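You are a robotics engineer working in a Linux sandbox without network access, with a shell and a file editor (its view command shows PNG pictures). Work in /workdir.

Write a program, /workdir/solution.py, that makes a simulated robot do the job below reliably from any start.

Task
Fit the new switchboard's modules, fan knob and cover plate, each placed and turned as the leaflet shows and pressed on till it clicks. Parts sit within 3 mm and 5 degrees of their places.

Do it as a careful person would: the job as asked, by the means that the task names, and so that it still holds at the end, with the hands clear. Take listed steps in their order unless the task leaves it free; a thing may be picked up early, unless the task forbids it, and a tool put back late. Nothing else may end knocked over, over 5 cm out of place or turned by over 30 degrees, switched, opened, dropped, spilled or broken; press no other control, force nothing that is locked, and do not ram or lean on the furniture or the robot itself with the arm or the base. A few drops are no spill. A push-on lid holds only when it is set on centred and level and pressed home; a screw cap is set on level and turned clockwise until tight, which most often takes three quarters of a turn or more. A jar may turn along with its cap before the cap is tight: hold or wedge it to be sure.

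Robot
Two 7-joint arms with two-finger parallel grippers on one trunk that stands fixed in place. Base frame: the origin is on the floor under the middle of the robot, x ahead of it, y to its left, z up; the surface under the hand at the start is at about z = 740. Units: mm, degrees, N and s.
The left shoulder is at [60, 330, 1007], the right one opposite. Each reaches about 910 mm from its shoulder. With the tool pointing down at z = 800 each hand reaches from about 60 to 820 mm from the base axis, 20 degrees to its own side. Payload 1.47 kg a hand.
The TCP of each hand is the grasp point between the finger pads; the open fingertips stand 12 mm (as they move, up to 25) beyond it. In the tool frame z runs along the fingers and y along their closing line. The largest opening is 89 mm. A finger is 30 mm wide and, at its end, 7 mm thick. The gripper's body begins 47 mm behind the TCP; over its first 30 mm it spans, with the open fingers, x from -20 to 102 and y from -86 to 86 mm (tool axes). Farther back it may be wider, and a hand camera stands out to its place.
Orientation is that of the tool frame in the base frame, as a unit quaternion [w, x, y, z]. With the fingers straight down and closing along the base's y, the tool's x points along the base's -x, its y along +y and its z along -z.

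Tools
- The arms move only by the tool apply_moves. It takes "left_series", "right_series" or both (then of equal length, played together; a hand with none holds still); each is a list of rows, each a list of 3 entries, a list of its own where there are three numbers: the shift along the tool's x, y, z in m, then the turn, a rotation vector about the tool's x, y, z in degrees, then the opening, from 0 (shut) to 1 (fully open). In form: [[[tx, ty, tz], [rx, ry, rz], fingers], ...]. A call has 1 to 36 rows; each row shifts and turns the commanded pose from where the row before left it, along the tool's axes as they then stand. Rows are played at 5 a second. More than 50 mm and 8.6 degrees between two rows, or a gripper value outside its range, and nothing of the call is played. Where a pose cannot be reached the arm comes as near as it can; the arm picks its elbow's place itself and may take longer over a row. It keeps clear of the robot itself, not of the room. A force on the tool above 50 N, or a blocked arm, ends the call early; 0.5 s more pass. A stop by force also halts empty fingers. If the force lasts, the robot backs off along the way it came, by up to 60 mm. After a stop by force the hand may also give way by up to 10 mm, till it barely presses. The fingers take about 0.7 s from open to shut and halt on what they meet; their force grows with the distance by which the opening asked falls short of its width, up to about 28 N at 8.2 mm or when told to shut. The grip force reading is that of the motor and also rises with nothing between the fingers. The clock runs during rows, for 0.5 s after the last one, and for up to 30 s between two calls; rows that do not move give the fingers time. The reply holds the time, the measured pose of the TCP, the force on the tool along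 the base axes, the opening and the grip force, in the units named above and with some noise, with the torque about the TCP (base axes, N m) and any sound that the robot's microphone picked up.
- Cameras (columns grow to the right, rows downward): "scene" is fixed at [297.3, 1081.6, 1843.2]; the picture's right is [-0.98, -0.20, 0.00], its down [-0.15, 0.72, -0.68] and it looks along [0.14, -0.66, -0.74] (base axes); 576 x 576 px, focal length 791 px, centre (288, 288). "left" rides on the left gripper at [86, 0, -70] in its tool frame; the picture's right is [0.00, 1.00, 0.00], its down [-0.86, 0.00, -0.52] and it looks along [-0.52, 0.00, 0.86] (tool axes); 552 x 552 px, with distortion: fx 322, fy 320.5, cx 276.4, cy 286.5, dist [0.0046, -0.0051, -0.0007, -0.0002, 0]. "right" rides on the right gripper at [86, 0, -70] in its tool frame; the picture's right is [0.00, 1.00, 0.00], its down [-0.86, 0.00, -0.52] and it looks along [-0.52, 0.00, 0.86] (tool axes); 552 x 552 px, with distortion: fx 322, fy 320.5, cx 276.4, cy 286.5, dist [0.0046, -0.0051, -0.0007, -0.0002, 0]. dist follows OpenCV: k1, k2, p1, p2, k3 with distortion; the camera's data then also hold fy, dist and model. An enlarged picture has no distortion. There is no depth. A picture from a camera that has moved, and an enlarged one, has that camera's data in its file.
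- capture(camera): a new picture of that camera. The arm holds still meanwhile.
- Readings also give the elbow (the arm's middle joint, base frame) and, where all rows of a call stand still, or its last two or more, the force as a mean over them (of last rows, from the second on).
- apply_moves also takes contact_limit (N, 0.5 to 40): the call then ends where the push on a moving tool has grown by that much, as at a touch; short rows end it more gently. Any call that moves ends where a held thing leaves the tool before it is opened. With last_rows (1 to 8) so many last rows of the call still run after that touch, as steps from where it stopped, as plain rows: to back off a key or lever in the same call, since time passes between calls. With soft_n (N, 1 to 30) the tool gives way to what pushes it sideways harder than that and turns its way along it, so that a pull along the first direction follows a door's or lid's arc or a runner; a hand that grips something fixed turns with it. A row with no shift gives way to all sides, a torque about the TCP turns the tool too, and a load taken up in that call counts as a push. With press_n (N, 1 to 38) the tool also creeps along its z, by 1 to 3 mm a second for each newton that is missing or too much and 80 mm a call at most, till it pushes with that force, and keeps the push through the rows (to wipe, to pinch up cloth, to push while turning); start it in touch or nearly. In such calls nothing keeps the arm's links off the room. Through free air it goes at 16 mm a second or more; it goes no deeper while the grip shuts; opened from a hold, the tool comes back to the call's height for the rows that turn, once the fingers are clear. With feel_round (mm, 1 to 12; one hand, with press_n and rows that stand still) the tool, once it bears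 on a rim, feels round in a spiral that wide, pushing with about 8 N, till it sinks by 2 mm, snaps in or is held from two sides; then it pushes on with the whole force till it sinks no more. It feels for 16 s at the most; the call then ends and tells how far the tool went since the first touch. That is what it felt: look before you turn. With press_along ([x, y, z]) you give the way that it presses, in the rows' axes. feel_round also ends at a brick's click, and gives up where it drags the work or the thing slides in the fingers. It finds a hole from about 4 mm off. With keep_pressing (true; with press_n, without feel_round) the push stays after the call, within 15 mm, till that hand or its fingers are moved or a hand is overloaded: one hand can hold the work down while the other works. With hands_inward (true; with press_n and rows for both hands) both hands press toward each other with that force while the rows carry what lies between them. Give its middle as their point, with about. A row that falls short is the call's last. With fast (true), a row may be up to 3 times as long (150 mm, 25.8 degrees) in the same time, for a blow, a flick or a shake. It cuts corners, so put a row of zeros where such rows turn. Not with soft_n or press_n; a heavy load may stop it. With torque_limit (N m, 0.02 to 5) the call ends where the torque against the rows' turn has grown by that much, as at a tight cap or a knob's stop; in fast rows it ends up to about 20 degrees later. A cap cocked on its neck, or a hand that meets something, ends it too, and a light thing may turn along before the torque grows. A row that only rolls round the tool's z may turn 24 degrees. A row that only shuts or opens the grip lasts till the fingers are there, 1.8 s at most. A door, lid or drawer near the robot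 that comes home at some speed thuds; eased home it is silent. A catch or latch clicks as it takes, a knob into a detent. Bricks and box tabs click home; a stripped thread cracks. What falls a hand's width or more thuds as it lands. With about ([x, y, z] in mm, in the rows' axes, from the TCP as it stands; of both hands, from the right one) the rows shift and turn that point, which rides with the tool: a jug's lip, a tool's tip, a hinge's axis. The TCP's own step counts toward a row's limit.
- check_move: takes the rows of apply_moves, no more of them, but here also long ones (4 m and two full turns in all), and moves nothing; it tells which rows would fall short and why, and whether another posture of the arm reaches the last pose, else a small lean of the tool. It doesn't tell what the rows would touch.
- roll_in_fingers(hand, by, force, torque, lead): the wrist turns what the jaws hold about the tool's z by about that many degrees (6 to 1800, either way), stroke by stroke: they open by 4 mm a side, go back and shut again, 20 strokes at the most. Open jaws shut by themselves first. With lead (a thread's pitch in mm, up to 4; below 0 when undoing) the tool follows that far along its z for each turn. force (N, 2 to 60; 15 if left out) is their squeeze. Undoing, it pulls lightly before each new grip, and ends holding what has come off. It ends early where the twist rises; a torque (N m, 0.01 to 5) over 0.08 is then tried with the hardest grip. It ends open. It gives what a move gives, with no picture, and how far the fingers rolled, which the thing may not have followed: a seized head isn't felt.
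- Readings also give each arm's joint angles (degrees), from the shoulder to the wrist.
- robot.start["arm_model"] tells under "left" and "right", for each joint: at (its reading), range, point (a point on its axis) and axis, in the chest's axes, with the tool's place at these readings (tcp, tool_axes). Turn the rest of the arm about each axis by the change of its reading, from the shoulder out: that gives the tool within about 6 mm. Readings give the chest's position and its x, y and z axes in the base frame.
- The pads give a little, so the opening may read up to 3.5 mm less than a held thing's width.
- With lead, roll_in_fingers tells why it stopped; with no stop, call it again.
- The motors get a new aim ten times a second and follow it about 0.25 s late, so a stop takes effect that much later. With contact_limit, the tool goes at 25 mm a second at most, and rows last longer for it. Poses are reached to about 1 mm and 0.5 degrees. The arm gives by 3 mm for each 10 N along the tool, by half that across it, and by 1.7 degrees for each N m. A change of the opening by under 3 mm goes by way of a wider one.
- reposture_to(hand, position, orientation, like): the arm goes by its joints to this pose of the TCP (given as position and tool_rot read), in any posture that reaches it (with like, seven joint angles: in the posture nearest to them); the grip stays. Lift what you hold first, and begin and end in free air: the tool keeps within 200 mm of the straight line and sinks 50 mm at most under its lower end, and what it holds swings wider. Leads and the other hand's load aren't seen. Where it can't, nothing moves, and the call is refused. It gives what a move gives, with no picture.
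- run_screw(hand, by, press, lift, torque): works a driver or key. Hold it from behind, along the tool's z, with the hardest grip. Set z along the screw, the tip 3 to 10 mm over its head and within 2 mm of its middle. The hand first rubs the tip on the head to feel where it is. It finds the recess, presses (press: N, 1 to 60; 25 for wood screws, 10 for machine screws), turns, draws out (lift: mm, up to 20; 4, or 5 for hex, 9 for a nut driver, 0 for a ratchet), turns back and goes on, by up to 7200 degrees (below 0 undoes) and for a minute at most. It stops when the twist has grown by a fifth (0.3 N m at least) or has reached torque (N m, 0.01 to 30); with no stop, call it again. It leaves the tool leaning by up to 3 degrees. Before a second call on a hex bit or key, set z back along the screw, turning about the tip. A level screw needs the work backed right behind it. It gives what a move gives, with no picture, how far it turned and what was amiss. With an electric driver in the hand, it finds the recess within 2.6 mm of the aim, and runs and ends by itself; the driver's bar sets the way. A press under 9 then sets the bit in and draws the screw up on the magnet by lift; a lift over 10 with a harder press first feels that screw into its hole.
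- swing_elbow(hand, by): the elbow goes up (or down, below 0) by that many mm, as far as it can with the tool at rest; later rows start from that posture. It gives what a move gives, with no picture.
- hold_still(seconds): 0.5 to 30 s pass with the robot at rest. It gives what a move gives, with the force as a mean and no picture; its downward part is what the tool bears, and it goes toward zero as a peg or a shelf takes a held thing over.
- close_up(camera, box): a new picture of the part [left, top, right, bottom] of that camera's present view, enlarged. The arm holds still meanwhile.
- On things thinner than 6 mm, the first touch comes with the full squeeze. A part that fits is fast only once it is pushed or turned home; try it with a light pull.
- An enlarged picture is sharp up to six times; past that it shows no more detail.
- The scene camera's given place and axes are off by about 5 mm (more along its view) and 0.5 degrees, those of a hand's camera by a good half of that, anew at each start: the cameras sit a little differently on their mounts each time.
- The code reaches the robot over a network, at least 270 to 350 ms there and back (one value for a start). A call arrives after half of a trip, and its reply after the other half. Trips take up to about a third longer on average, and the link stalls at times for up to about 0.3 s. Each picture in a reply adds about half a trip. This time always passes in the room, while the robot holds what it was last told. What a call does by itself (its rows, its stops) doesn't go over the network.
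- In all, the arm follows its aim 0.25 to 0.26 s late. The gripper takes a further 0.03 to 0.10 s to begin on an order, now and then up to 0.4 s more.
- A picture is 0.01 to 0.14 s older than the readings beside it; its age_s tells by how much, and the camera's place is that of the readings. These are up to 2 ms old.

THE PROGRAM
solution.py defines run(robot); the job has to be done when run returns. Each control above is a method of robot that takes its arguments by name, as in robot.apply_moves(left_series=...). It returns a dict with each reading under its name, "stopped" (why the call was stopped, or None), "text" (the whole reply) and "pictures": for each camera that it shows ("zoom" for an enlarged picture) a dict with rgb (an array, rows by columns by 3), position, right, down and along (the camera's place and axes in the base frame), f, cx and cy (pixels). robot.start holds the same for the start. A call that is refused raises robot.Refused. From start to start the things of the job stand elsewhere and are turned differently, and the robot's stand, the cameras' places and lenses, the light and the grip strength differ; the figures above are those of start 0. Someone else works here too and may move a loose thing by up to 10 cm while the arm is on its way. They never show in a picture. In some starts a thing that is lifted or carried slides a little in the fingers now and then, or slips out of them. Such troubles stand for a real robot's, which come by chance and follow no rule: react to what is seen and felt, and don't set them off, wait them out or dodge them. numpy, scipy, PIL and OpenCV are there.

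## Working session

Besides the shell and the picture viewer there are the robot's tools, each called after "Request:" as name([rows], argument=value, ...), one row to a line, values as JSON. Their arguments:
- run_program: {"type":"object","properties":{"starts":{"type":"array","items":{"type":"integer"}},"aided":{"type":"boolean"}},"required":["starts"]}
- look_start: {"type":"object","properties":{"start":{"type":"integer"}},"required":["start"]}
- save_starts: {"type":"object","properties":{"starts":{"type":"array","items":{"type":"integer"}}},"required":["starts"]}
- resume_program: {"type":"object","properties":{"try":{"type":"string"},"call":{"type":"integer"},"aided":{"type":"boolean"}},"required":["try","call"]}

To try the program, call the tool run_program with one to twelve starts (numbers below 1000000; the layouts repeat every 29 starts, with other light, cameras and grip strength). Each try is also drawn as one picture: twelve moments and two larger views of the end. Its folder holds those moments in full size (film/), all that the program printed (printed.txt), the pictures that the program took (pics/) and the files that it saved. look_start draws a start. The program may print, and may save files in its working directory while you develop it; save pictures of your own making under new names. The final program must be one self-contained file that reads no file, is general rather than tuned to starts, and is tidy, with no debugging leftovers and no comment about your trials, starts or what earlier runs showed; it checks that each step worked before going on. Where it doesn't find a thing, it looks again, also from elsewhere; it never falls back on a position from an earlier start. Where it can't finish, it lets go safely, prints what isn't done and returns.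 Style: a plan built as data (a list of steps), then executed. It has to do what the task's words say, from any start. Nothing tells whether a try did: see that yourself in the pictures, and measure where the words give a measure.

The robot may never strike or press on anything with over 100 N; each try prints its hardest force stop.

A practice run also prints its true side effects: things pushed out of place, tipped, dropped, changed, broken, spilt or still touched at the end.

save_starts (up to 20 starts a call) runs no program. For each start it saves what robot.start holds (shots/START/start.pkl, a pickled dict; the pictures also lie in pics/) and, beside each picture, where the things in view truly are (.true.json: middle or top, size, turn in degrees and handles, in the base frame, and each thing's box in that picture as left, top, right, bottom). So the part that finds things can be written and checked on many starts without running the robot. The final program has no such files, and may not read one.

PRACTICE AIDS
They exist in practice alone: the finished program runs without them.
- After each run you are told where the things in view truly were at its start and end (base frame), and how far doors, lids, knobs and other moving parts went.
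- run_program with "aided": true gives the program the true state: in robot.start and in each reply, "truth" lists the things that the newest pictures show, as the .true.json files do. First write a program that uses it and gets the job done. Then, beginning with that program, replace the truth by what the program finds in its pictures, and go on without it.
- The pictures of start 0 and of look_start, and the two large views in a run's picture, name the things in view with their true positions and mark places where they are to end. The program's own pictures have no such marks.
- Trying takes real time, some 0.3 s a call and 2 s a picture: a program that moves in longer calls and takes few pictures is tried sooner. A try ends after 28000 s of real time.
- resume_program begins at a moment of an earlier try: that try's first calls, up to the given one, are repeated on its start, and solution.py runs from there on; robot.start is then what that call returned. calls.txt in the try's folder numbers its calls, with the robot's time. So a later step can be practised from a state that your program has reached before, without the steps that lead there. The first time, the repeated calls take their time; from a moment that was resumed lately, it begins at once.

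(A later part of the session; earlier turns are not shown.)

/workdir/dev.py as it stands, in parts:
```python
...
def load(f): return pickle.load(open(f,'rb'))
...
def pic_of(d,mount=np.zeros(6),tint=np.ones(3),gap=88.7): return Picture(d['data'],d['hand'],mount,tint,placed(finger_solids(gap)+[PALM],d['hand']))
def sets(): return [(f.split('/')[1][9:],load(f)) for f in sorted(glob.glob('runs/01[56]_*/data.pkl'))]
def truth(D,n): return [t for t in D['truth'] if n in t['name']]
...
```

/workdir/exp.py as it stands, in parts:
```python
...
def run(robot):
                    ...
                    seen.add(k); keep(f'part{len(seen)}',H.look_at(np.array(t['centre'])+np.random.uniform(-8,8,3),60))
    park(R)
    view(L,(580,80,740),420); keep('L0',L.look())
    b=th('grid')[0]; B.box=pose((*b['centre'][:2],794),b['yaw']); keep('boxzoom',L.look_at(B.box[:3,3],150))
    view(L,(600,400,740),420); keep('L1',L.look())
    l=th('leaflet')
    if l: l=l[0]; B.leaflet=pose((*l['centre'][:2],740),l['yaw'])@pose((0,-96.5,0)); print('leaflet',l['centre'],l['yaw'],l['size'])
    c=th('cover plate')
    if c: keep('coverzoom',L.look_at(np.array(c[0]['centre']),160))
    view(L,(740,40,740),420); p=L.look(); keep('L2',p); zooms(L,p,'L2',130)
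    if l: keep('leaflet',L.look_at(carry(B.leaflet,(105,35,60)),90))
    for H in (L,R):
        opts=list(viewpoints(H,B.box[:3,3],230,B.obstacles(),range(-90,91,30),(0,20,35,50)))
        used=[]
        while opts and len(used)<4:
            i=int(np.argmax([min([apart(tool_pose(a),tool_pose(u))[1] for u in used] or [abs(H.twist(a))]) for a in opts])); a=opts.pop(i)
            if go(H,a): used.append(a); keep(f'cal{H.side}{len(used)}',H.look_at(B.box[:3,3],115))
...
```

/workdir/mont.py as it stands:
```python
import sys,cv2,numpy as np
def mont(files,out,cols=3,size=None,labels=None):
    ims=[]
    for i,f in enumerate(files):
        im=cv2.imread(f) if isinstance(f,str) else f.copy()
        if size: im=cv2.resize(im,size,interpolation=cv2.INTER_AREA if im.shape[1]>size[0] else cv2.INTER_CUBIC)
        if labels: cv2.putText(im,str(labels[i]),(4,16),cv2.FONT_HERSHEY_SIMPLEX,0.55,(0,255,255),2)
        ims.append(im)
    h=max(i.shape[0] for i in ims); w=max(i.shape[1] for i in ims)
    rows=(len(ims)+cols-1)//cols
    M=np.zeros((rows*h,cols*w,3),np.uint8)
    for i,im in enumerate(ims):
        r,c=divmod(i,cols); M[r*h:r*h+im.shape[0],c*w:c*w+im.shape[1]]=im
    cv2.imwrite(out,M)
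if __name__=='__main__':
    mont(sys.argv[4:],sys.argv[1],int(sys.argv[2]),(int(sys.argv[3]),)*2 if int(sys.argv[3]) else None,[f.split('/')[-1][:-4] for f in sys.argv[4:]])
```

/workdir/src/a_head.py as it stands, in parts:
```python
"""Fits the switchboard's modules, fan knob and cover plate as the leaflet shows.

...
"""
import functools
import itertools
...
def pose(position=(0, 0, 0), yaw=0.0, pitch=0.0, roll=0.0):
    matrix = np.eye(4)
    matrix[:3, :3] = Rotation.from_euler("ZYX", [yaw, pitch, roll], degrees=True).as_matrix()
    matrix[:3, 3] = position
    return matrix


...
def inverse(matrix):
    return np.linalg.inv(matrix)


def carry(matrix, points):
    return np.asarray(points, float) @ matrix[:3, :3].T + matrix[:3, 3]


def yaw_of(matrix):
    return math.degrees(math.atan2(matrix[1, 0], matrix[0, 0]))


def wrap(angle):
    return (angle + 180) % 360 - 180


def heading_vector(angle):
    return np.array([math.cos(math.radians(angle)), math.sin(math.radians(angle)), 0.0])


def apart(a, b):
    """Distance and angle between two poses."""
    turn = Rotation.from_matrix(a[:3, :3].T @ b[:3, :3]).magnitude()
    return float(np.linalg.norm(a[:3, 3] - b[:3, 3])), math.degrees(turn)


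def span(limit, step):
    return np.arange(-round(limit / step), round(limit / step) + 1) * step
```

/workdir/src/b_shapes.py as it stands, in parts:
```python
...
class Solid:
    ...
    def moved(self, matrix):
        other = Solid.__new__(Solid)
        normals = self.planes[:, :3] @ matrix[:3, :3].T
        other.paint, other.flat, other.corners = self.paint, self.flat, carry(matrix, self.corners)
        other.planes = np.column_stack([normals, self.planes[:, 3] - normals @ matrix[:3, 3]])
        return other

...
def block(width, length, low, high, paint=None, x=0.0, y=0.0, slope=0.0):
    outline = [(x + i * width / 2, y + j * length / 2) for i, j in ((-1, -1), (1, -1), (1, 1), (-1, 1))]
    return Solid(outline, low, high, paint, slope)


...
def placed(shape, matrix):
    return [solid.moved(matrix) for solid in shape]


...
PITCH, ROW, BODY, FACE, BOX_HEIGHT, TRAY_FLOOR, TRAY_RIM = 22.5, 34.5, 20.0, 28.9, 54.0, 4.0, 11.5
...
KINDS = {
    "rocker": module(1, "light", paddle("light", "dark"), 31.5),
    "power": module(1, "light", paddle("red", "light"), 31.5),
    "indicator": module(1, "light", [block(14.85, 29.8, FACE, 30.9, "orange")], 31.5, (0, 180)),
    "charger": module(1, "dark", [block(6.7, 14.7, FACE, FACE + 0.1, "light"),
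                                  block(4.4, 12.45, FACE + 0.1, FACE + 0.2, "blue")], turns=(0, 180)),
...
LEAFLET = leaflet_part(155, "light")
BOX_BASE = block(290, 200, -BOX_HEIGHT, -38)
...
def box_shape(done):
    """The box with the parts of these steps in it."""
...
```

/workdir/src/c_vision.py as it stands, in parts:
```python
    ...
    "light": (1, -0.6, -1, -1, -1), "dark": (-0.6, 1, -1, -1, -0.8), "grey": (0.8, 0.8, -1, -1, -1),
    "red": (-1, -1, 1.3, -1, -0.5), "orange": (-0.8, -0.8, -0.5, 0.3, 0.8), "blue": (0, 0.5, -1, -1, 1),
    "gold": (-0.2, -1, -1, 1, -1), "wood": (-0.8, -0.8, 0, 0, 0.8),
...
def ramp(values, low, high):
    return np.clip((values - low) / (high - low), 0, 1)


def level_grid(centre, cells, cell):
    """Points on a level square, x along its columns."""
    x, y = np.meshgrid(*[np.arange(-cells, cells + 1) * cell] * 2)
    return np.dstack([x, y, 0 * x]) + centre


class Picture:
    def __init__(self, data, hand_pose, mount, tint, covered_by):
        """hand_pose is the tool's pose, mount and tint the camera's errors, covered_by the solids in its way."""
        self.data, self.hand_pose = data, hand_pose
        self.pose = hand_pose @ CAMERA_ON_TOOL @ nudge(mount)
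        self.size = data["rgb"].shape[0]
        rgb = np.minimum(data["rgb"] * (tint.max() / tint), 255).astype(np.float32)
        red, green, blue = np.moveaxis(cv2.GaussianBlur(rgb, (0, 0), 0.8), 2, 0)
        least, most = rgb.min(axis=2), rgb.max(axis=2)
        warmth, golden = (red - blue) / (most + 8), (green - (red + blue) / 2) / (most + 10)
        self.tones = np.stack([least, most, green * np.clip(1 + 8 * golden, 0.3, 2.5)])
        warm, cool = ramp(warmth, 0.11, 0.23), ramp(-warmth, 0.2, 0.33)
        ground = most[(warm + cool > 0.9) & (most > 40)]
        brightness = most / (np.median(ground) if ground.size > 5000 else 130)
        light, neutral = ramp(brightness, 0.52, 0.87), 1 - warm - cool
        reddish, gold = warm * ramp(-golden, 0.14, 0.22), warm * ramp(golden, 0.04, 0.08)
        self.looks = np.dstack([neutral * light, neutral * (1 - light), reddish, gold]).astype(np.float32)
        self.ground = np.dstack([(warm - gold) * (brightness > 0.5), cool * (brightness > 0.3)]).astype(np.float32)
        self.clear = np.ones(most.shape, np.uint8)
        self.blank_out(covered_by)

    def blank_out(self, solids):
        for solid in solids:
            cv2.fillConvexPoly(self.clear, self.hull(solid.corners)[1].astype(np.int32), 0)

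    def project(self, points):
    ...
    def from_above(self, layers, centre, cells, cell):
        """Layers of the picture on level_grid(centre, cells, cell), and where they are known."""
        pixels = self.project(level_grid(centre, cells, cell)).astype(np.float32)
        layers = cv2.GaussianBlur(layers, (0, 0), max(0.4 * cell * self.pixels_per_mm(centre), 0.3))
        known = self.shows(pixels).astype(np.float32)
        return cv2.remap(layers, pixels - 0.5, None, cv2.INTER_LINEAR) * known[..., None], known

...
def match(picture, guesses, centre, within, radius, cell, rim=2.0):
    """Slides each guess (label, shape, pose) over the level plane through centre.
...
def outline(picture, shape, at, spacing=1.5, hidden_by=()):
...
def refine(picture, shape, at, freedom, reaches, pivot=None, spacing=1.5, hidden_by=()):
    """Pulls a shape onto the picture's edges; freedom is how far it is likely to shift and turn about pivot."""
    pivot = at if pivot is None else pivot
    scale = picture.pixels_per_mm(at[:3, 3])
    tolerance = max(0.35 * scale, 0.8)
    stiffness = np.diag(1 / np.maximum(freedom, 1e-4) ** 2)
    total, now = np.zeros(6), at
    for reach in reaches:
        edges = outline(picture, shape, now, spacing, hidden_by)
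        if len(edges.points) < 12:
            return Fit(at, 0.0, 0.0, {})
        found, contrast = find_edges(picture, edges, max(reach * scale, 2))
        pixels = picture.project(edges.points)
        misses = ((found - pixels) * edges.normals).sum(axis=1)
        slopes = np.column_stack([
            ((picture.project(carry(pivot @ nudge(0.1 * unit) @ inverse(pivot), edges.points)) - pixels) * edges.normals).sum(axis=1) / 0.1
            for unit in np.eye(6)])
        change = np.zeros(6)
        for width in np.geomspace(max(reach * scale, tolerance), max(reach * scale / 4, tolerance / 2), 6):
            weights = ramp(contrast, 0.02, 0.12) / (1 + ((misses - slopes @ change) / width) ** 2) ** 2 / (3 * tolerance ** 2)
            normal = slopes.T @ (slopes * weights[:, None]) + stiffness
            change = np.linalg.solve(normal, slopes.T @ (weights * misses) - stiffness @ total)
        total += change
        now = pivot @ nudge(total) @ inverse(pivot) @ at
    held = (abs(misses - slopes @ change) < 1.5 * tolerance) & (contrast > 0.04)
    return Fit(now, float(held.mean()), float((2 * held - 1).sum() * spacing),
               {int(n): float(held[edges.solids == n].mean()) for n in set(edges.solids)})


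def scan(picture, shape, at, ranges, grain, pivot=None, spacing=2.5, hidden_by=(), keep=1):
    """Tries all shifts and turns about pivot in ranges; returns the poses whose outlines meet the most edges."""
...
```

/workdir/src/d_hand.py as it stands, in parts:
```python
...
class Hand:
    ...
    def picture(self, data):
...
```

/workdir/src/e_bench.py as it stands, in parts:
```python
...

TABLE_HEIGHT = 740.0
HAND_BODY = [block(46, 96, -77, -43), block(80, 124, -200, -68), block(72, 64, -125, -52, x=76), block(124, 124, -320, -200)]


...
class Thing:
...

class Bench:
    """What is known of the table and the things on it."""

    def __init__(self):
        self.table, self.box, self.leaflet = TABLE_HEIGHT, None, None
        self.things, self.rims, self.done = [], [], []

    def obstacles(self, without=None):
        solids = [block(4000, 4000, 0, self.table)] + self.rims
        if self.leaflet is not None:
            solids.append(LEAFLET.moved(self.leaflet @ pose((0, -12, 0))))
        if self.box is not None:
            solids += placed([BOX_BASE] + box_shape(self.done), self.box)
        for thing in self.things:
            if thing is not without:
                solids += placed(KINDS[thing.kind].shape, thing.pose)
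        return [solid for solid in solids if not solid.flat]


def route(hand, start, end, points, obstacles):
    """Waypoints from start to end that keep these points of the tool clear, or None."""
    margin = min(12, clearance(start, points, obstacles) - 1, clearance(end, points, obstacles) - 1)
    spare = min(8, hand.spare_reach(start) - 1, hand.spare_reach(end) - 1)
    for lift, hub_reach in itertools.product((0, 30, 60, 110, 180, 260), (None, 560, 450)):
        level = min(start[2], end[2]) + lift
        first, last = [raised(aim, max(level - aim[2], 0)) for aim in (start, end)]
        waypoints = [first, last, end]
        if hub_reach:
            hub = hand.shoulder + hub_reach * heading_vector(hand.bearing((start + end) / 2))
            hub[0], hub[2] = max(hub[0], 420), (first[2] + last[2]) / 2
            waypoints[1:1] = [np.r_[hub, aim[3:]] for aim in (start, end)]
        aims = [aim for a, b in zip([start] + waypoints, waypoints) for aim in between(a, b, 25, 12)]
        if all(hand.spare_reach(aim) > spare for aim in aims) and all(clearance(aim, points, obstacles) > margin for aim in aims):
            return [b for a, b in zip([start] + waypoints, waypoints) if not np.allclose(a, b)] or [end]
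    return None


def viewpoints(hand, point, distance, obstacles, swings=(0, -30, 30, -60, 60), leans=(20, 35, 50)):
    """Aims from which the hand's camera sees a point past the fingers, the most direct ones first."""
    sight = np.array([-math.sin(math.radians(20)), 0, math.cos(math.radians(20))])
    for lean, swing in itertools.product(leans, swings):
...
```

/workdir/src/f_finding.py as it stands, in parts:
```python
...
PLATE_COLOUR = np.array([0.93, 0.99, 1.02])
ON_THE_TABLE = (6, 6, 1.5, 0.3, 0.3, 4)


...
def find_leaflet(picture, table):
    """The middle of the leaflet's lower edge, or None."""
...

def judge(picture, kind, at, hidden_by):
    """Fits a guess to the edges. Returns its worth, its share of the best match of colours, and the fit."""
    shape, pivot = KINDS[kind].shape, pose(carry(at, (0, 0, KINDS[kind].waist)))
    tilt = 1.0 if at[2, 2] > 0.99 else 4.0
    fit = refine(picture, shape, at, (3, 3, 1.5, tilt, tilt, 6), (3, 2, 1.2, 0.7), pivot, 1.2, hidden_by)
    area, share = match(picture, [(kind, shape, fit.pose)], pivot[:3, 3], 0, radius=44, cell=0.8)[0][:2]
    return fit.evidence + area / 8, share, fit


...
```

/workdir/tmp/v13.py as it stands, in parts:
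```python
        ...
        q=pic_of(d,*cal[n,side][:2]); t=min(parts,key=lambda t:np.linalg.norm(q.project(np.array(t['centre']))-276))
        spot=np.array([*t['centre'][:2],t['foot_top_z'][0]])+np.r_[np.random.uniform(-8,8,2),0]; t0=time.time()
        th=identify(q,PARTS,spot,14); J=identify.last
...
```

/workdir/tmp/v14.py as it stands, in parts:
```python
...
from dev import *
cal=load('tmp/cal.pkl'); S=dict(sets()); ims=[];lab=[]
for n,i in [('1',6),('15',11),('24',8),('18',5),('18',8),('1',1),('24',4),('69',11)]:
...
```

View /workdir/tmp/m.png

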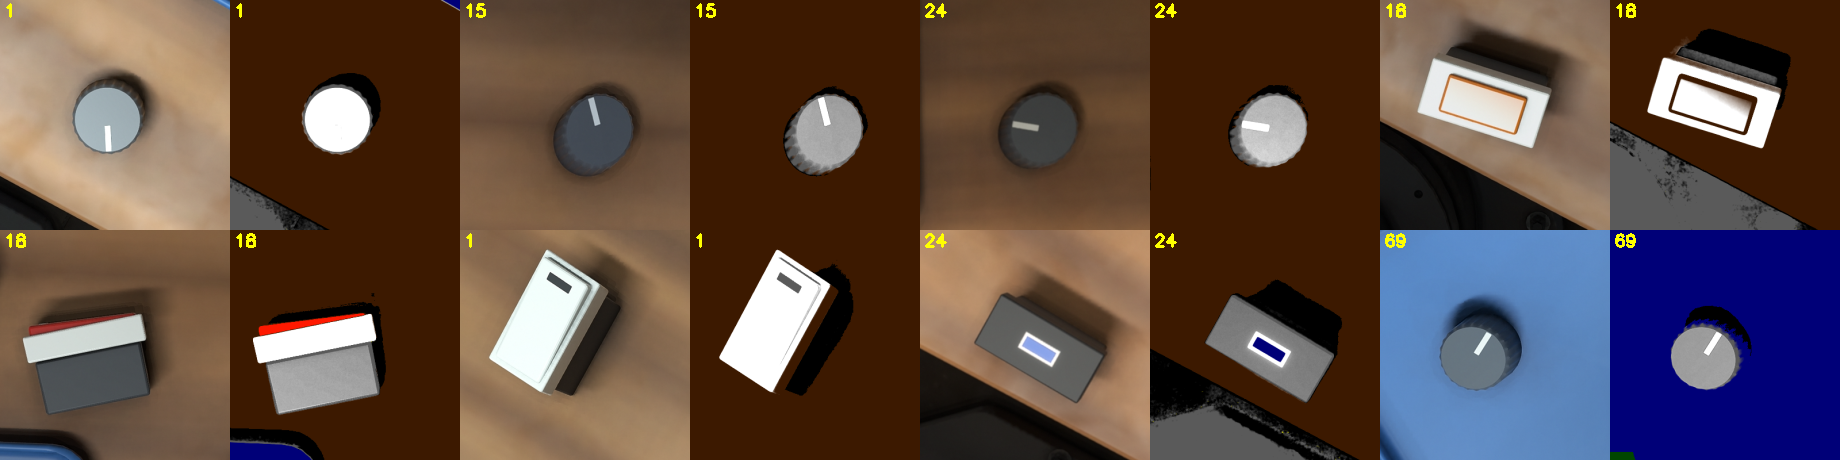

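```bash
cd /workdir && python3 - <<'E'
p='/workdir/src/c_vision.py'; s=open(p).read()
s=s.replace("np.stack([least, most, green *","np.stack([least, most + 1.5 * (most - least), green *")
s=s.replace('''        light, neutral = ramp(brightness, 0.52, 0.87), 1 - warm - cool
''','''        warm, cool = warm * ramp(brightness, 0.22, 0.42), cool * ramp(brightness, 0.22, 0.42)
        light, neutral = ramp(brightness, 0.52, 0.87), 1 - warm - cool
''')
s=s.replace("np.dstack([(warm - gold) * (brightness > 0.5), cool * (brightness > 0.3)])","np.dstack([(warm - gold) * (brightness > 0.5), cool])")
s=s.replace('''"red": (-1, -1, 1.3, -1, -0.5), "orange": (-0.8, -0.8, -0.5, 0.3, 0.8)''','''"red": (-0.3, -1, 1.3, -1, -0.3), "orange": (0, -0.8, -0.5, 0.3, 0.8)''')
s=s.replace('''        change = np.zeros(6)
        for width in''','''        trust = ramp(contrast, 0.02, 0.12) * [0.1 if shape[n].paint == "grey" else 1 for n in edges.solids]
        change = np.zeros(6)
        for width in''').replace("weights = ramp(contrast, 0.02, 0.12) / (1 +","weights = trust / (1 +")
open(p,'w').write(s)

p='/workdir/src/f_finding.py'; s=open(p).read()
a=s.index("def judge(")
s=s[:a]+'''def along_pointer(picture, at):
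    """The knob's pose, turned to where its white pointer is seen."""
    angles = np.arange(0, 360, 3)
    rays = [[heading_vector(angle + 90) * radius + (0, 0, KINDS["knob"].top) for radius in range(4, 11)] for angle in angles]
    pixels = picture.project(carry(at, rays))
    brightness = map_coordinates(picture.tones[0], [pixels[..., 1], pixels[..., 0]], order=1, mode="nearest")
    return at @ pose(yaw=angles[np.median(brightness, axis=1).argmax()])


def judge(picture, kind, at, hidden_by):
    """Fits a guess to the edges. Returns its worth, its share of the best match of colours, and the fit."""
    shape, pivot = KINDS[kind].shape, pose(carry(at, (0, 0, KINDS[kind].waist)))
    tilt = 1.0 if at[2, 2] > 0.99 else 4.0
    if kind == "knob":
        at = along_pointer(picture, refine(picture, shape[:1], at, (3, 3, 0.5, 0, 0, 0), (3, 2), pivot).pose)
    fit = refine(picture, shape, at, (3, 3, 1.5, tilt, tilt, 6), (3, 2, 1.2, 0.7), pivot, 1.2, hidden_by)
    area, share = match(picture, [(kind, shape, fit.pose)], pivot[:3, 3], 0, radius=44, cell=0.8)[0][:2]
    return fit.evidence + area / 8, share, fit


def identify(picture, kinds, spot, within, hidden_by=()):
    """The part that stands or lies near a spot on the table, or None."""
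    judged = []
    for tipped in (False, True):
        guesses = [(kind, KINDS[kind].shape, pose(spot, yaw) @ rest)
                   for kind in kinds for rest in resting_poses(kind, tipped) for yaw in range(0, 360, 15)]
        chosen = []
        for _, _, kind, at in match(picture, guesses, spot + (0, 0, 22), within, radius=44, cell=1.5):
            if len(chosen) < 14 and not any(kind == rival and apart(at, other)[1] < 40 for rival, other in chosen):
                chosen.append((kind, at))
        judged += [(*judge(picture, kind, at, hidden_by), kind) for kind, at in chosen]
        _, share, fit, kind = max(judged, key=lambda entry: entry[0])
        if share > 0.5 and fit.support > 0.75:
            break
    identify.last = sorted(judged, key=lambda entry: -entry[0])
    return Thing(kind, fit.pose) if share > 0.25 and fit.support > 0.6 else None


def spot_cover(picture, near, within):
    """Roughly where the cover is, or None."""
    guesses = [(None, KINDS["cover"].shape, pose(near, yaw)) for yaw in range(0, 180, 5)]
    _, share, _, at = match(picture, guesses, near + (0, 0, 8), within, radius=150, cell=4, rim=12)[0]
    return at if share > 0.25 else None


def fit_cover(picture, at):
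    shape = KINDS["cover"].shape
    at = scan(picture, shape, at, [span(8, 2), span(8, 2), [-10, -5, 0, 5], [0], [0], span(4.5, 1.5)], 2, spacing=4)[0]
    fit = refine(picture, shape, at, (4, 4, 5, 3, 3, 2), (4, 3, 2, 1.2, 0.8), spacing=3)
    return Thing("cover", fit.pose) if fit.support > 0.6 else None


def odd_spots(picture, bench):
    """Places on the table where the picture shows something small that is not known yet."""
    unknown = copy.copy(picture)
    unknown.clear = picture.clear.copy()
    unknown.blank_out(bench.standing())
    centre = MAP_CENTRE + (0, 0, bench.table + 22)
    looks, known = unknown.from_above(picture.looks, centre, MAP_CELLS, MAP_CELL)
    stuff = cv2.GaussianBlur(looks[..., :3].sum(axis=2) * bench.top(inset=10), (0, 0), 8 / MAP_CELL)
    stuff -= cv2.GaussianBlur(stuff, (0, 0), 45 / MAP_CELL)
    spots, grid = [], level_grid(centre, MAP_CELLS, MAP_CELL)
    while stuff.max() > 0.2 and len(spots) < 20:
        peak = np.unravel_index(stuff.argmax(), stuff.shape)
        stuff[np.linalg.norm(grid - grid[peak], axis=2) < 30] = 0
        spots.append(np.r_[grid[peak][:2], bench.floor(grid[peak])])
    return spots


'''
s=s.replace("ON_THE_TABLE = (6, 6, 1.5, 0.3, 0.3, 4)\n","")
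open(p,'w').write(s)

p='/workdir/src/e_bench.py'; s=open(p).read()
a=s.index("class Bench:"); b=s.index("def route(")
s=s[:a]+'''class Bench:
    """What is known of the table and the things on it."""

    def __init__(self):
        self.table, self.box, self.leaflet = TABLE_HEIGHT, None, None
        self.things, self.trays, self.done = [], [], []
        self.wood, self.blue = np.zeros((2, 2 * MAP_CELLS + 1, 2 * MAP_CELLS + 1), np.uint8)
        self.edge = None

    def map_ground(self, picture):
        """Notes where the picture shows the bare table and the blue trays."""
        ground = picture.from_above(picture.ground, MAP_CENTRE + (0, 0, self.table), MAP_CELLS, MAP_CELL)[0]
        for layer, seen in ((self.wood, ground[..., 0]), (self.blue, ground[..., 1])):
            layer |= cv2.morphologyEx((seen > 0.7).astype(np.uint8), cv2.MORPH_OPEN, np.ones((5, 5), np.uint8))
        patches = [patch for patch in patches_of(self.wood) if cv2.contourArea(patch) > 20000]
        self.edge = cv2.convexHull(np.concatenate(patches)) if patches else None
        closed = cv2.morphologyEx(self.blue * self.top(inset=0), cv2.MORPH_CLOSE, np.ones((9, 9), np.uint8))
        self.trays = [(pose((*middle, self.table), yaw), size) for middle, size, yaw in
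                      [cv2.minAreaRect(patch) for patch in patches_of(closed) if cv2.contourArea(patch) > 8000]]

    def top(self, inset):
        """The cells of the map that lie this far within the table's edge."""
        cells = np.zeros_like(self.wood)
        if self.edge is not None:
            cv2.fillConvexPoly(cells, np.int32((self.edge - MAP_CENTRE[:2]) / MAP_CELL + MAP_CELLS), 1)
        return cv2.erode(cells, np.ones((2 * round(inset / MAP_CELL) + 1,) * 2, np.uint8))

    def over_table(self, point):
        return self.edge is None or cv2.pointPolygonTest(self.edge, (float(point[0]), float(point[1])), True) > 10

    def floor(self, point):
        """The height at which a part would stand at this point."""
        if self.box is not None and (abs(carry(inverse(self.box), point)[:2]) < (112, 73)).all():
            return self.box[2, 3]
        in_tray = any((abs(carry(inverse(at), point)[:2]) < np.divide(size, 2)).all() for at, size in self.trays)
        return self.table + TRAY_FLOOR * in_tray

    def standing(self, without=None):
        solids = [] if self.leaflet is None else [LEAFLET.moved(self.leaflet @ pose((0, -12, 0)))]
        if self.box is not None:
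            solids += placed(box_shape(self.done), self.box)
        for thing in self.things:
            if thing is not without:
                solids += placed(KINDS[thing.kind].shape, thing.pose)
        return [solid for solid in solids if not solid.flat]

    def obstacles(self, without=None):
        solids = [block(4000, 4000, 0, self.table)] + self.standing(without)
        if self.box is not None:
            solids.append(BOX_BASE.moved(self.box))
        for at, (width, length) in self.trays:
            rims = [block(7, length, 0, TRAY_RIM, x=side * (width / 2 - 3)) for side in (-1, 1)]
            rims += [block(width, 7, 0, TRAY_RIM, y=side * (length / 2 - 3)) for side in (-1, 1)]
            solids += placed([block(width, length, 0, TRAY_FLOOR)] + rims, at)
        return solids


def patches_of(layer):
    """The outlines of a map's patches, in mm."""
    outlines = cv2.findContours(layer, cv2.RETR_EXTERNAL, cv2.CHAIN_APPROX_SIMPLE)[0]
    return [np.float32((outline[:, 0] - MAP_CELLS) * MAP_CELL + MAP_CENTRE[:2]) for outline in outlines]


'''+s[b:]
s=s.replace("TABLE_HEIGHT = 740.0\n","TABLE_HEIGHT = 740.0\nMAP_CENTRE, MAP_CELLS, MAP_CELL = np.array([300.0, 0, 0]), 190, 4\n")
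open(p,'w').write(s)
p='/workdir/src/a_head.py'; s=open(p).read(); s=s.replace("import functools","import copy\nimport functools"); open(p,'w').write(s)
E
cat > tmp/v15.py <<'E'
import sys; sys.path.insert(0,'/workdir')
from dev import *
cal=load('tmp/cal.pkl'); ims=[];lab=[]
for n,D in sets():
    B=Bench(); B.box=cal[n,'left'][2]; P={k:pic_of(D[k],*cal[n,'left' if k[0]=='L' else 'right'][:2]) for k in ['L2','L1','R2','R0']}
    B.leaflet=find_leaflet(P['L2'],740)
    t=truth(D,'cover plate')[0]; at=spot_cover(P['L1'],np.array([600,400,751.]),220); c=fit_cover(pic_of(D['coverzoom'],*cal[n,'left'][:2]),at)
    print(n,'cover',at[:3,3]-t['centre'],c.pose[:3,3]-t['centre'],round(wrap(2*(yaw_of(c.pose)-t['yaw']))/2,1),round(np.degrees(np.arccos(c.pose[2,2])),1),t['tilt']); B.things.append(c)
    parts=[t for t in D['truth'] if ('module' in t['name'] and 'tray' not in t['name']) or 'knob' in t['name']]; left=list(parts); false=[]
    for k,p in P.items():
        B.map_ground(p)
        for s in odd_spots(p,B):
            t=min(parts,key=lambda t:np.linalg.norm(s[:2]-t['centre'][:2])); d=np.linalg.norm(s[:2]-t['centre'][:2])
            if d<16:
                if t in left:
                    left.remove(t); B.things.append(Thing(t['name'].split()[0].replace('fan','knob'),pose((*t['centre'][:2],t['foot_top_z'][0]),t['yaw'])))
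                    if abs(s[2]-t['foot_top_z'][0])>1: print('   floor wrong',t['name'],s)
                else: false.append((k,'dup',s[:2]))
            else: false.append((k,round(d),s[:2]))
    print('   missed',[(t['name'],t['centre']) for t in left],'false',false)
    im=np.dstack([B.blue*255,B.wood*90,B.wood*160]).astype(np.uint8); f=lambda p:np.int32((np.array(p)[...,:2]-MAP_CENTRE[:2])/MAP_CELL+MAP_CELLS)
    cv2.polylines(im,[f(B.edge)],True,(0,255,0))
    for s in B.obstacles()[1:]: cv2.polylines(im,[cv2.convexHull(f(s.corners))],True,(255,255,255))
    for k,_,s in false: cv2.circle(im,tuple(map(int,f(s))),4,(0,0,255),-1)
    ims.append(im[:,180:]); lab.append(n)
mont(ims,'tmp/m.png',10,None,lab)
E
python3 tmp/v15.py
```

```text
1 cover [ 1. -1. -5.] [-0.29  0.17 -5.82] 0.1 0.5 0
   floor wrong rocker module [ 856. -196.  744.]
   missed [] false [('L2', 242, array([776., 124.])), ('L2', 273, array([664., 364.])), ('L2', 312, array([700., 388.])), ('L2', 29, array([ 736., -212.])), ('L2', 29, array([524.,  16.])), ('L2', 70, array([444.,  60.])), ('L2', 97, array([440.,  92.])), ('L2', 112, array([440., 184.])), ('L2', 30, array([ 800., -112.])), ('L2', 94, array([440., 124.])), ('L2', 189, array([440., 288.])), ('L2', 143, array([440., 232.])), ('L2', 34, array([568., 120.])), ('L2', 33, array([ 760., -268.])), ('L1', 620, array([752., 704.])), ('R2', 24, array([ 616., -172.])), ('R2', 55, array([ 444., -152.])), ('R2', 97, array([ 444., -240.])), ('R2', 67, array([ 444., -200.])), ('R2', 28, array([ 812., -416.])), ('R2', 176, array([ 444., -328.])), ('R2', 139, array([ 444., -288.])), ('R2', 235, array([ 444., -444.])), ('R2', 27, array([ 796., -376.])), ('R2', 219, array([ 444., -372.])), ('R2', 232, array([ 444., -412.])), ('R2', 43, array([ 536., -180.])),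 ('R2', 242, array([ 444., -476.])), ('R2', 18, array([ 484., -148.])), ('R0', 174, array([ 520., -484.])), ('R0', 203, array([ 488., -484.])), ('R0', 18, array([ 516., -160.]))]
18 cover [-1. -1. -5.] [-0.76  0.62 -5.76] 0.2 0.3 0
   floor wrong power module [ 780. -260.  740.]
   missed [] false [('L2', 26, array([524., -36.])), ('L2', 69, array([392.,  48.])), ('L2', 24, array([ 548., -160.])), ('L2', 26, array([728., -64.])), ('L2', 235, array([724., 160.])), ('L2', 157, array([388., 176.])), ('L2', 28, array([532., -72.])), ('L2', 27, array([484.,  48.])), ('L2', 130, array([388., 144.])), ('L2', 194, array([388., 216.])), ('L2', 35, array([580., -36.])), ('L2', 224, array([388., 248.])), ('L2', 71, array([392.,  16.])), ('L1', 220, array([388., 244.])), ('L1', 328, array([388., 356.])), ('L1', 278, array([388., 304.])), ('L1', 359, array([388., 388.])), ('R2', 69, array([ 392., -132.])), ('R2', 116, array([ 392., -180.])), ('R2', 208, array([988., -76.])), ('R2', 132, array([ 392., -368.])), ('R2', 140, array([ 392., -408.])), ('R2', 159, array([ 392., -272.])), ('R2', 141, array([ 392., -312.])), ('R2', 153, array([ 392., -240.])), ('R2', 28, array([ 504., -380.])), ('R2', 19, array([ 764., -264.])), ('R2', 31, array([ 504., -192.])), ('R0', 77, array([ 540., -436.])), ('R0', 94, array([ 580., -436.])), ('R0', 77, array([ 508., -436.])), ('R0', 30, array([388., -56.])), ('R0', 84, array([384.,  72.])), ('R0', 76, array([384.,  40.]))]
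101 cover [-2. -1. -5.] [ 0.18  0.33 -5.46] 0.2 0.2 0
   floor wrong rocker module [ 804. -216.  744.]
   missed [('indicator module', [681.0, -399.0, 756.0])] false [('L2', 94, array([392.,  48.])), ('L2', 134, array([712.,  64.])), ('L2', 252, array([676., 400.])), ('L2', 182, array([392., 192.])), ('L2', 153, array([392., 156.])), ('L2', 111, array([392.,  96.])), ('L2', 93, array([396.,   8.])), ('L2', 184, array([708., 340.])), ('L2', 28, array([ 752., -220.])), ('L2', 187, array([676., 324.])), ('L2', 29, array([512.,  24.])), ('L2', 162, array([640., 240.])), ('L2', 278, array([536., 308.])), ('L2', 125, array([760., 296.])), ('L1', 292, array([528., 324.])), ('L1', 220, array([388., 232.])), ('L1', 374, array([388., 396.])), ('L1', 328, array([388., 348.])), ('L1', 249, array([388., 264.])), ('L1', 278, array([388., 296.])), ('R2', 20, array([ 412., -176.])), ('R2', 29, array([ 520., -424.])), ('R2', 67, array([ 392., -124.])), ('R2', 107, array([ 392., -400.])), ('R2', 119, array([ 392., -496.])), ('R2', 140, array([ 392., -312.])), ('R2', 110, array([ 392., -280.])), ('R2', 103, array([ 392., -456.])), ('R2', 135, array([ 392., -344.])), ('R2', 19, array([ 696., -388.])), ('R2', 205, array([ 992., -132.])), ('R2', 81, array([ 392., -248.])), ('R2', 46, array([ 392., -200.])), ('R2', 49, array([ 388., -156.])), ('R2', 24, array([ 668., -484.])), ('R2', 32, array([ 464., -448.])), ('R0', 191, array([604., 224.])), ('R0', 31, array([ 676., -368.])), ('R0', 101, array([ 468., -532.])), ('R0', 168, array([632., 236.]))]
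135 cover [ 0.  1. -5.] [-0.12  0.29 -6.73] -0.2 0.5 0
   missed [('indicator module', [581.0, -526.0, 756.0])] false [('L2', 22, array([ 768., -220.])), ('L2', 23, array([ 668., -192.])), ('L2', 88, array([440.,  24.])), ('L2', 109, array([440.,  56.])), ('L2', 135, array([440.,  88.])), ('L2', 92, array([756.,  16.])), ('L2', 191, array([440., 152.])), ('L2', 28, array([ 736., -224.])), ('L2', 162, array([440., 120.])), ('L2', 30, array([ 788., -248.])), ('L2', 237, array([440., 200.])), ('L2', 286, array([440., 252.])), ('L2', 24, array([ 460., -200.])), ('R2', 59, array([ 440., -248.])), ('R2', 70, array([ 440., -152.])), ('R2', 43, array([ 440., -204.])), ('R2', 119, array([ 440., -336.])), ('R2', 99, array([ 440., -296.])), ('R2', 90, array([ 440., -368.])), ('R2', 89, array([756.,  12.])), ('R2', 274, array([ 980., -584.])), ('R2', 82, array([ 440., -120.])), ('R2', 55, array([ 440., -412.])), ('R2', 245, array([ 948., -588.])), ('R2', 201, array([ 900., -588.])), ('R2', 29, array([ 472., -476.])), ('R2', 30, array([ 748., -488.])), ('R2', 128, array([ 812., -588.])), ('R2', 68, array([ 596., -592.])), ('R2', 30, array([ 708., -472.])), ('R0', 327, array([592., 292.]))]
15 cover [ 0.  0. -5.] [-1.13  0.04 -4.71] 0.0 0.8 0
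   missed [] false [('L2', 22, array([ 832., -208.])), ('L2', 130, array([436.,  88.])), ('L2', 88, array([440.,  12.])), ('L2', 196, array([436., 168.])), ('L2', 99, array([440.,  44.])), ('L2', 232, array([772.,  72.])), ('L2', 155, array([436., 120.])), ('L2', 451, array([696., 412.])), ('L2', 34, array([ 516., -164.])), ('L2', 423, array([668., 392.])), ('L2', 232, array([436., 208.])), ('L2', 55, array([ 440., -148.])), ('L2', 285, array([436., 264.])), ('L1', 154, array([432., 116.])), ('L1', 267, array([432., 244.])), ('L1', 297, array([432., 276.])), ('L1', 130, array([432.,  84.])), ('L1', 366, array([432., 348.])), ('L1', 397, array([432., 380.])), ('L1', 335, array([432., 316.])), ('R2', 18, array([ 468., -316.])), ('R2', 47, array([ 440., -172.])), ('R2', 52, array([ 440., -204.])), ('R2', 16, array([ 788., -256.])), ('R2', 73, array([ 440., -236.])), ('R2', 60, array([ 440., -140.])), ('R2', 69, array([ 440., -456.])), ('R2', 76, array([ 440., -408.])), ('R2', 24, array([ 672., -300.])), ('R2', 66, array([ 440., -268.])), ('R2', 47, array([ 440., -304.])), ('R2', 62, array([ 440., -356.])), ('R2', 29, array([ 808., -232.])), ('R0', 19, array([ 768., -272.]))]
170 cover [-2. -1. -4.] [-0.69  0.33 -5.29] 0.5 0.5 0
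   missed [] false [('L2', 197, array([440.,  96.])), ('L2', 257, array([440., 164.])), ('L2', 225, array([440., 128.])), ('L2', 19, array([636., -96.])), ('L2', 114, array([672.,   8.])), ('L2', 302, array([440., 212.])), ('L2', 456, array([440., 372.])), ('L2', 351, array([440., 264.])), ('L2', 135, array([444.,  20.])), ('L2', 390, array([440., 304.])), ('L2', 161, array([440.,  52.])), ('L2', 425, array([440., 340.])), ('L2', 351, array([632., 268.])), ('L2', 64, array([548.,  -8.])), ('R2', 18, array([ 656., -244.])), ('R2', 126, array([ 440., -144.])), ('R2', 108, array([ 440., -244.])), ('R2', 145, array([ 440., -176.])), ('R2', 130, array([ 440., -208.])), ('R2', 26, array([ 672., -288.])), ('R2', 27, array([ 632., -272.])), ('R2', 17, array([ 712., -296.])), ('R2', 114, array([672.,   8.])), ('R2', 81, array([ 440., -276.])), ('R2', 138, array([ 440., -464.])), ('R2', 109, array([ 440., -432.])), ('R2', 61, array([ 440., -308.])), ('R2', 83, array([ 440., -400.])), ('R2', 27, array([ 676., -220.])), ('R0', 112, array([668.,   8.])), ('R0', 19, array([ 696., -300.])), ('R0', 196, array([ 472., -532.])), ('R0', 22, array([ 512., -324.]))]
24 cover [ 1.  3. -5.] [-0.2   0.43 -5.74] 0.1 0.1 0
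   missed [('indicator module', [482.0, -85.0, 756.0])] false [('L2', 232, array([772.,   8.])), ('L2', 21, array([480., -12.])), ('L2', 29, array([552.,  36.])), ('L2', 29, array([496.,  36.])), ('L2', 203, array([592., 236.])), ('L2', 340, array([652., 360.])), ('L2', 303, array([688., 300.])), ('L2', 96, array([440.,  92.])), ('L2', 133, array([440., 148.])), ('L2', 45, array([440.,  28.])), ('L2', 261, array([440., 292.])), ('L2', 223, array([440., 252.])), ('L2', 180, array([440., 204.])), ('L2', 75, array([440.,  60.])), ('L2', 202, array([648., 204.])), ('L2', 29, array([ 740., -236.])), ('L1', 203, array([592., 236.])), ('R2', 32, array([ 520., -384.])), ('R2', 86, array([ 440., -160.])), ('R2', 115, array([ 440., -192.])), ('R2', 27, array([ 508., -464.])), ('R2', 148, array([ 444., -244.])), ('R2', 185, array([ 980., -584.])), ('R2', 160, array([ 940., -584.])), ('R2', 141, array([ 896., -584.])), ('R2', 228, array([772.,   4.])), ('R2', 79, array([440.,  64.])), ('R2', 108, array([ 444., -288.])), ('R2', 82, array([ 440., -320.])), ('R2', 30, array([ 460., -376.])), ('R2', 32, array([ 464., -408.])), ('R0', 17, array([496., -76.])), ('R0', 21, array([464., -96.])), ('R0', 110, array([ 620., -152.])), ('R0', 30, array([ 516., -376.]))]
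28 cover [ 2. -2. -5.] [ 0.22  0.38 -4.53] 0.3 0.5 0
   missed [('indicator module', [748.0, -338.0, 756.0])] false [('L2', 339, array([660., 388.])), ('L2', 356, array([684., 408.])), ('L2', 375, array([708., 428.])), ('L2', 25, array([736.,  44.])), ('L2', 32, array([ 552., -120.])), ('L2', 29, array([608., -96.])), ('L1', 450, array([340., 312.])), ('L1', 418, array([336., 280.])), ('L1', 555, array([336., 460.])), ('L1', 588, array([336., 504.])), ('L1', 507, array([336., 392.])), ('L1', 476, array([336., 344.])), ('L1', 532, array([336., 428.])), ('L1', 653, array([656., 704.])), ('R2', 193, array([920., -80.])), ('R2', 215, array([932., -52.])), ('R2', 24, array([ 412., -144.])), ('R2', 237, array([940., -20.])), ('R2', 23, array([ 488., -208.])), ('R2', 28, array([ 608., -272.])), ('R2', 24, array([ 492., -152.])), ('R2', 34, array([ 552., -248.])), ('R2', 19, array([ 764., -348.])), ('R2', 29, array([ 568., -288.])), ('R2', 19, array([ 732., -328.])), ('R0', 127, array([ 504., -488.])), ('R0', 30, array([ 728., -316.])), ('R0', 28, array([ 480., -124.])), ('R0', 109, array([336., -40.])), ('R0', 138, array([336.,  -8.])), ('R0', 67, array([336., -96.])), ('R0', 168, array([336.,  24.])), ('R0', 29, array([ 520., -108.])), ('R0', 54, array([ 336., -128.])), ('R0', 33, array([ 496., -164.])), ('R0', 198, array([336.,  56.]))]
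33 cover [-3.  0. -5.] [-1.1  -0.14 -5.09] 0.2 0.7 1
   missed [] false [('L2', 19, array([ 524., -216.])), ('L2', 250, array([488.,  68.])), ('L2', 301, array([488., 124.])), ('L2', 328, array([488., 156.])), ('L2', 90, array([740.,  20.])), ('L2', 350, array([488., 188.])), ('L2', 193, array([488.,   0.])), ('L2', 100, array([ 488., -108.])), ('L2', 222, array([488.,  36.])), ('L2', 412, array([484., 264.])), ('L1', 563, array([620., 484.])), ('R2', 27, array([ 708., -460.])), ('R2', 86, array([740.,  16.])), ('R2', 54, array([ 492., -160.])), ('R2', 39, array([ 492., -192.])), ('R2', 47, array([ 492., -224.])), ('R2', 31, array([ 596., -436.])), ('R2', 72, array([ 492., -352.])), ('R2', 62, array([ 492., -256.])), ('R2', 51, array([ 492., -320.])), ('R2', 47, array([ 492., -288.])), ('R2', 18, array([ 788., -432.])), ('R2', 30, array([ 780., -348.])), ('R2', 31, array([ 744., -356.])), ('R2', 233, array([488.,  48.])), ('R0', 86, array([740.,  16.]))]
69 cover [ 2.  3. -5.] [ 1.04  1.67 -5.45] 0.0 1.2 1
   missed [] false [('L2', 18, array([ 828., -152.])), ('L2', 18, array([ 752., -260.])), ('L2', 86, array([432., 184.])), ('L2', 61, array([440.,  92.])), ('L2', 238, array([780., 116.])), ('L2', 82, array([440.,  60.])), ('L2', 25, array([ 596., -108.])), ('L2', 60, array([436., 144.])), ('L2', 121, array([432., 228.])), ('L2', 100, array([444.,  28.])), ('L2', 28, array([496., -28.])), ('L2', 162, array([428., 272.])), ('L2', 207, array([428., 320.])), ('L2', 23, array([472., 112.])), ('L1', 231, array([424., 344.])), ('L1', 148, array([428., 256.])), ('L1', 190, array([424., 300.])), ('L1', 120, array([428., 224.])), ('L1', 262, array([424., 376.])), ('L1', 305, array([424., 420.])), ('L1', 60, array([432., 124.])), ('L1', 398, array([428., 516.])), ('L1', 348, array([424.,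 464.])), ('L1', 64, array([436.,  92.])), ('L1', 430, array([428., 548.])), ('L1', 461, array([432., 580.])), ('R2', 185, array([1020., -120.])), ('R2', 73, array([ 436., -148.])), ('R2', 50, array([ 436., -180.])), ('R2', 41, array([ 436., -212.])), ('R2', 84, array([ 440., -308.])), ('R2', 54, array([ 440., -248.])), ('R2', 19, array([ 496., -208.])), ('R2', 101, array([ 436., -116.])), ('R2', 100, array([436., -80.])), ('R2', 28, array([ 612., -260.])), ('R2', 111, array([ 444., -464.])), ('R2', 30, array([ 528., -360.])), ('R2', 86, array([440., -48.])), ('R2', 26, array([ 676., -388.])), ('R2', 31, array([ 556., -260.])), ('R2', 87, array([ 428., -280.])), ('R0', 104, array([428.,   8.])), ('R0', 105, array([428.,  40.])), ('R0', 82, array([428.,  72.])), ('R0', 111, array([428., -88.])), ('R0', 116, array([ 504., -484.])), ('R0', 99, array([428., -56.])), ('R0', 96, array([428., -24.])), ('R0', 71, array([424., 104.])), ('R0', 106, array([424., 204.])), ('R0', 69, array([424., 136.])), ('R0', 99, array([ 432., -120.])), ('R0', 84, array([424., 172.])), ('R0', 132, array([424., 236.])), ('R0', 72, array([ 432., -152.])), ('R0', 46, array([ 432., -200.])), ('R0', 118, array([ 536., -480.])), ('R0', 25, array([ 480., -384.]))]
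```

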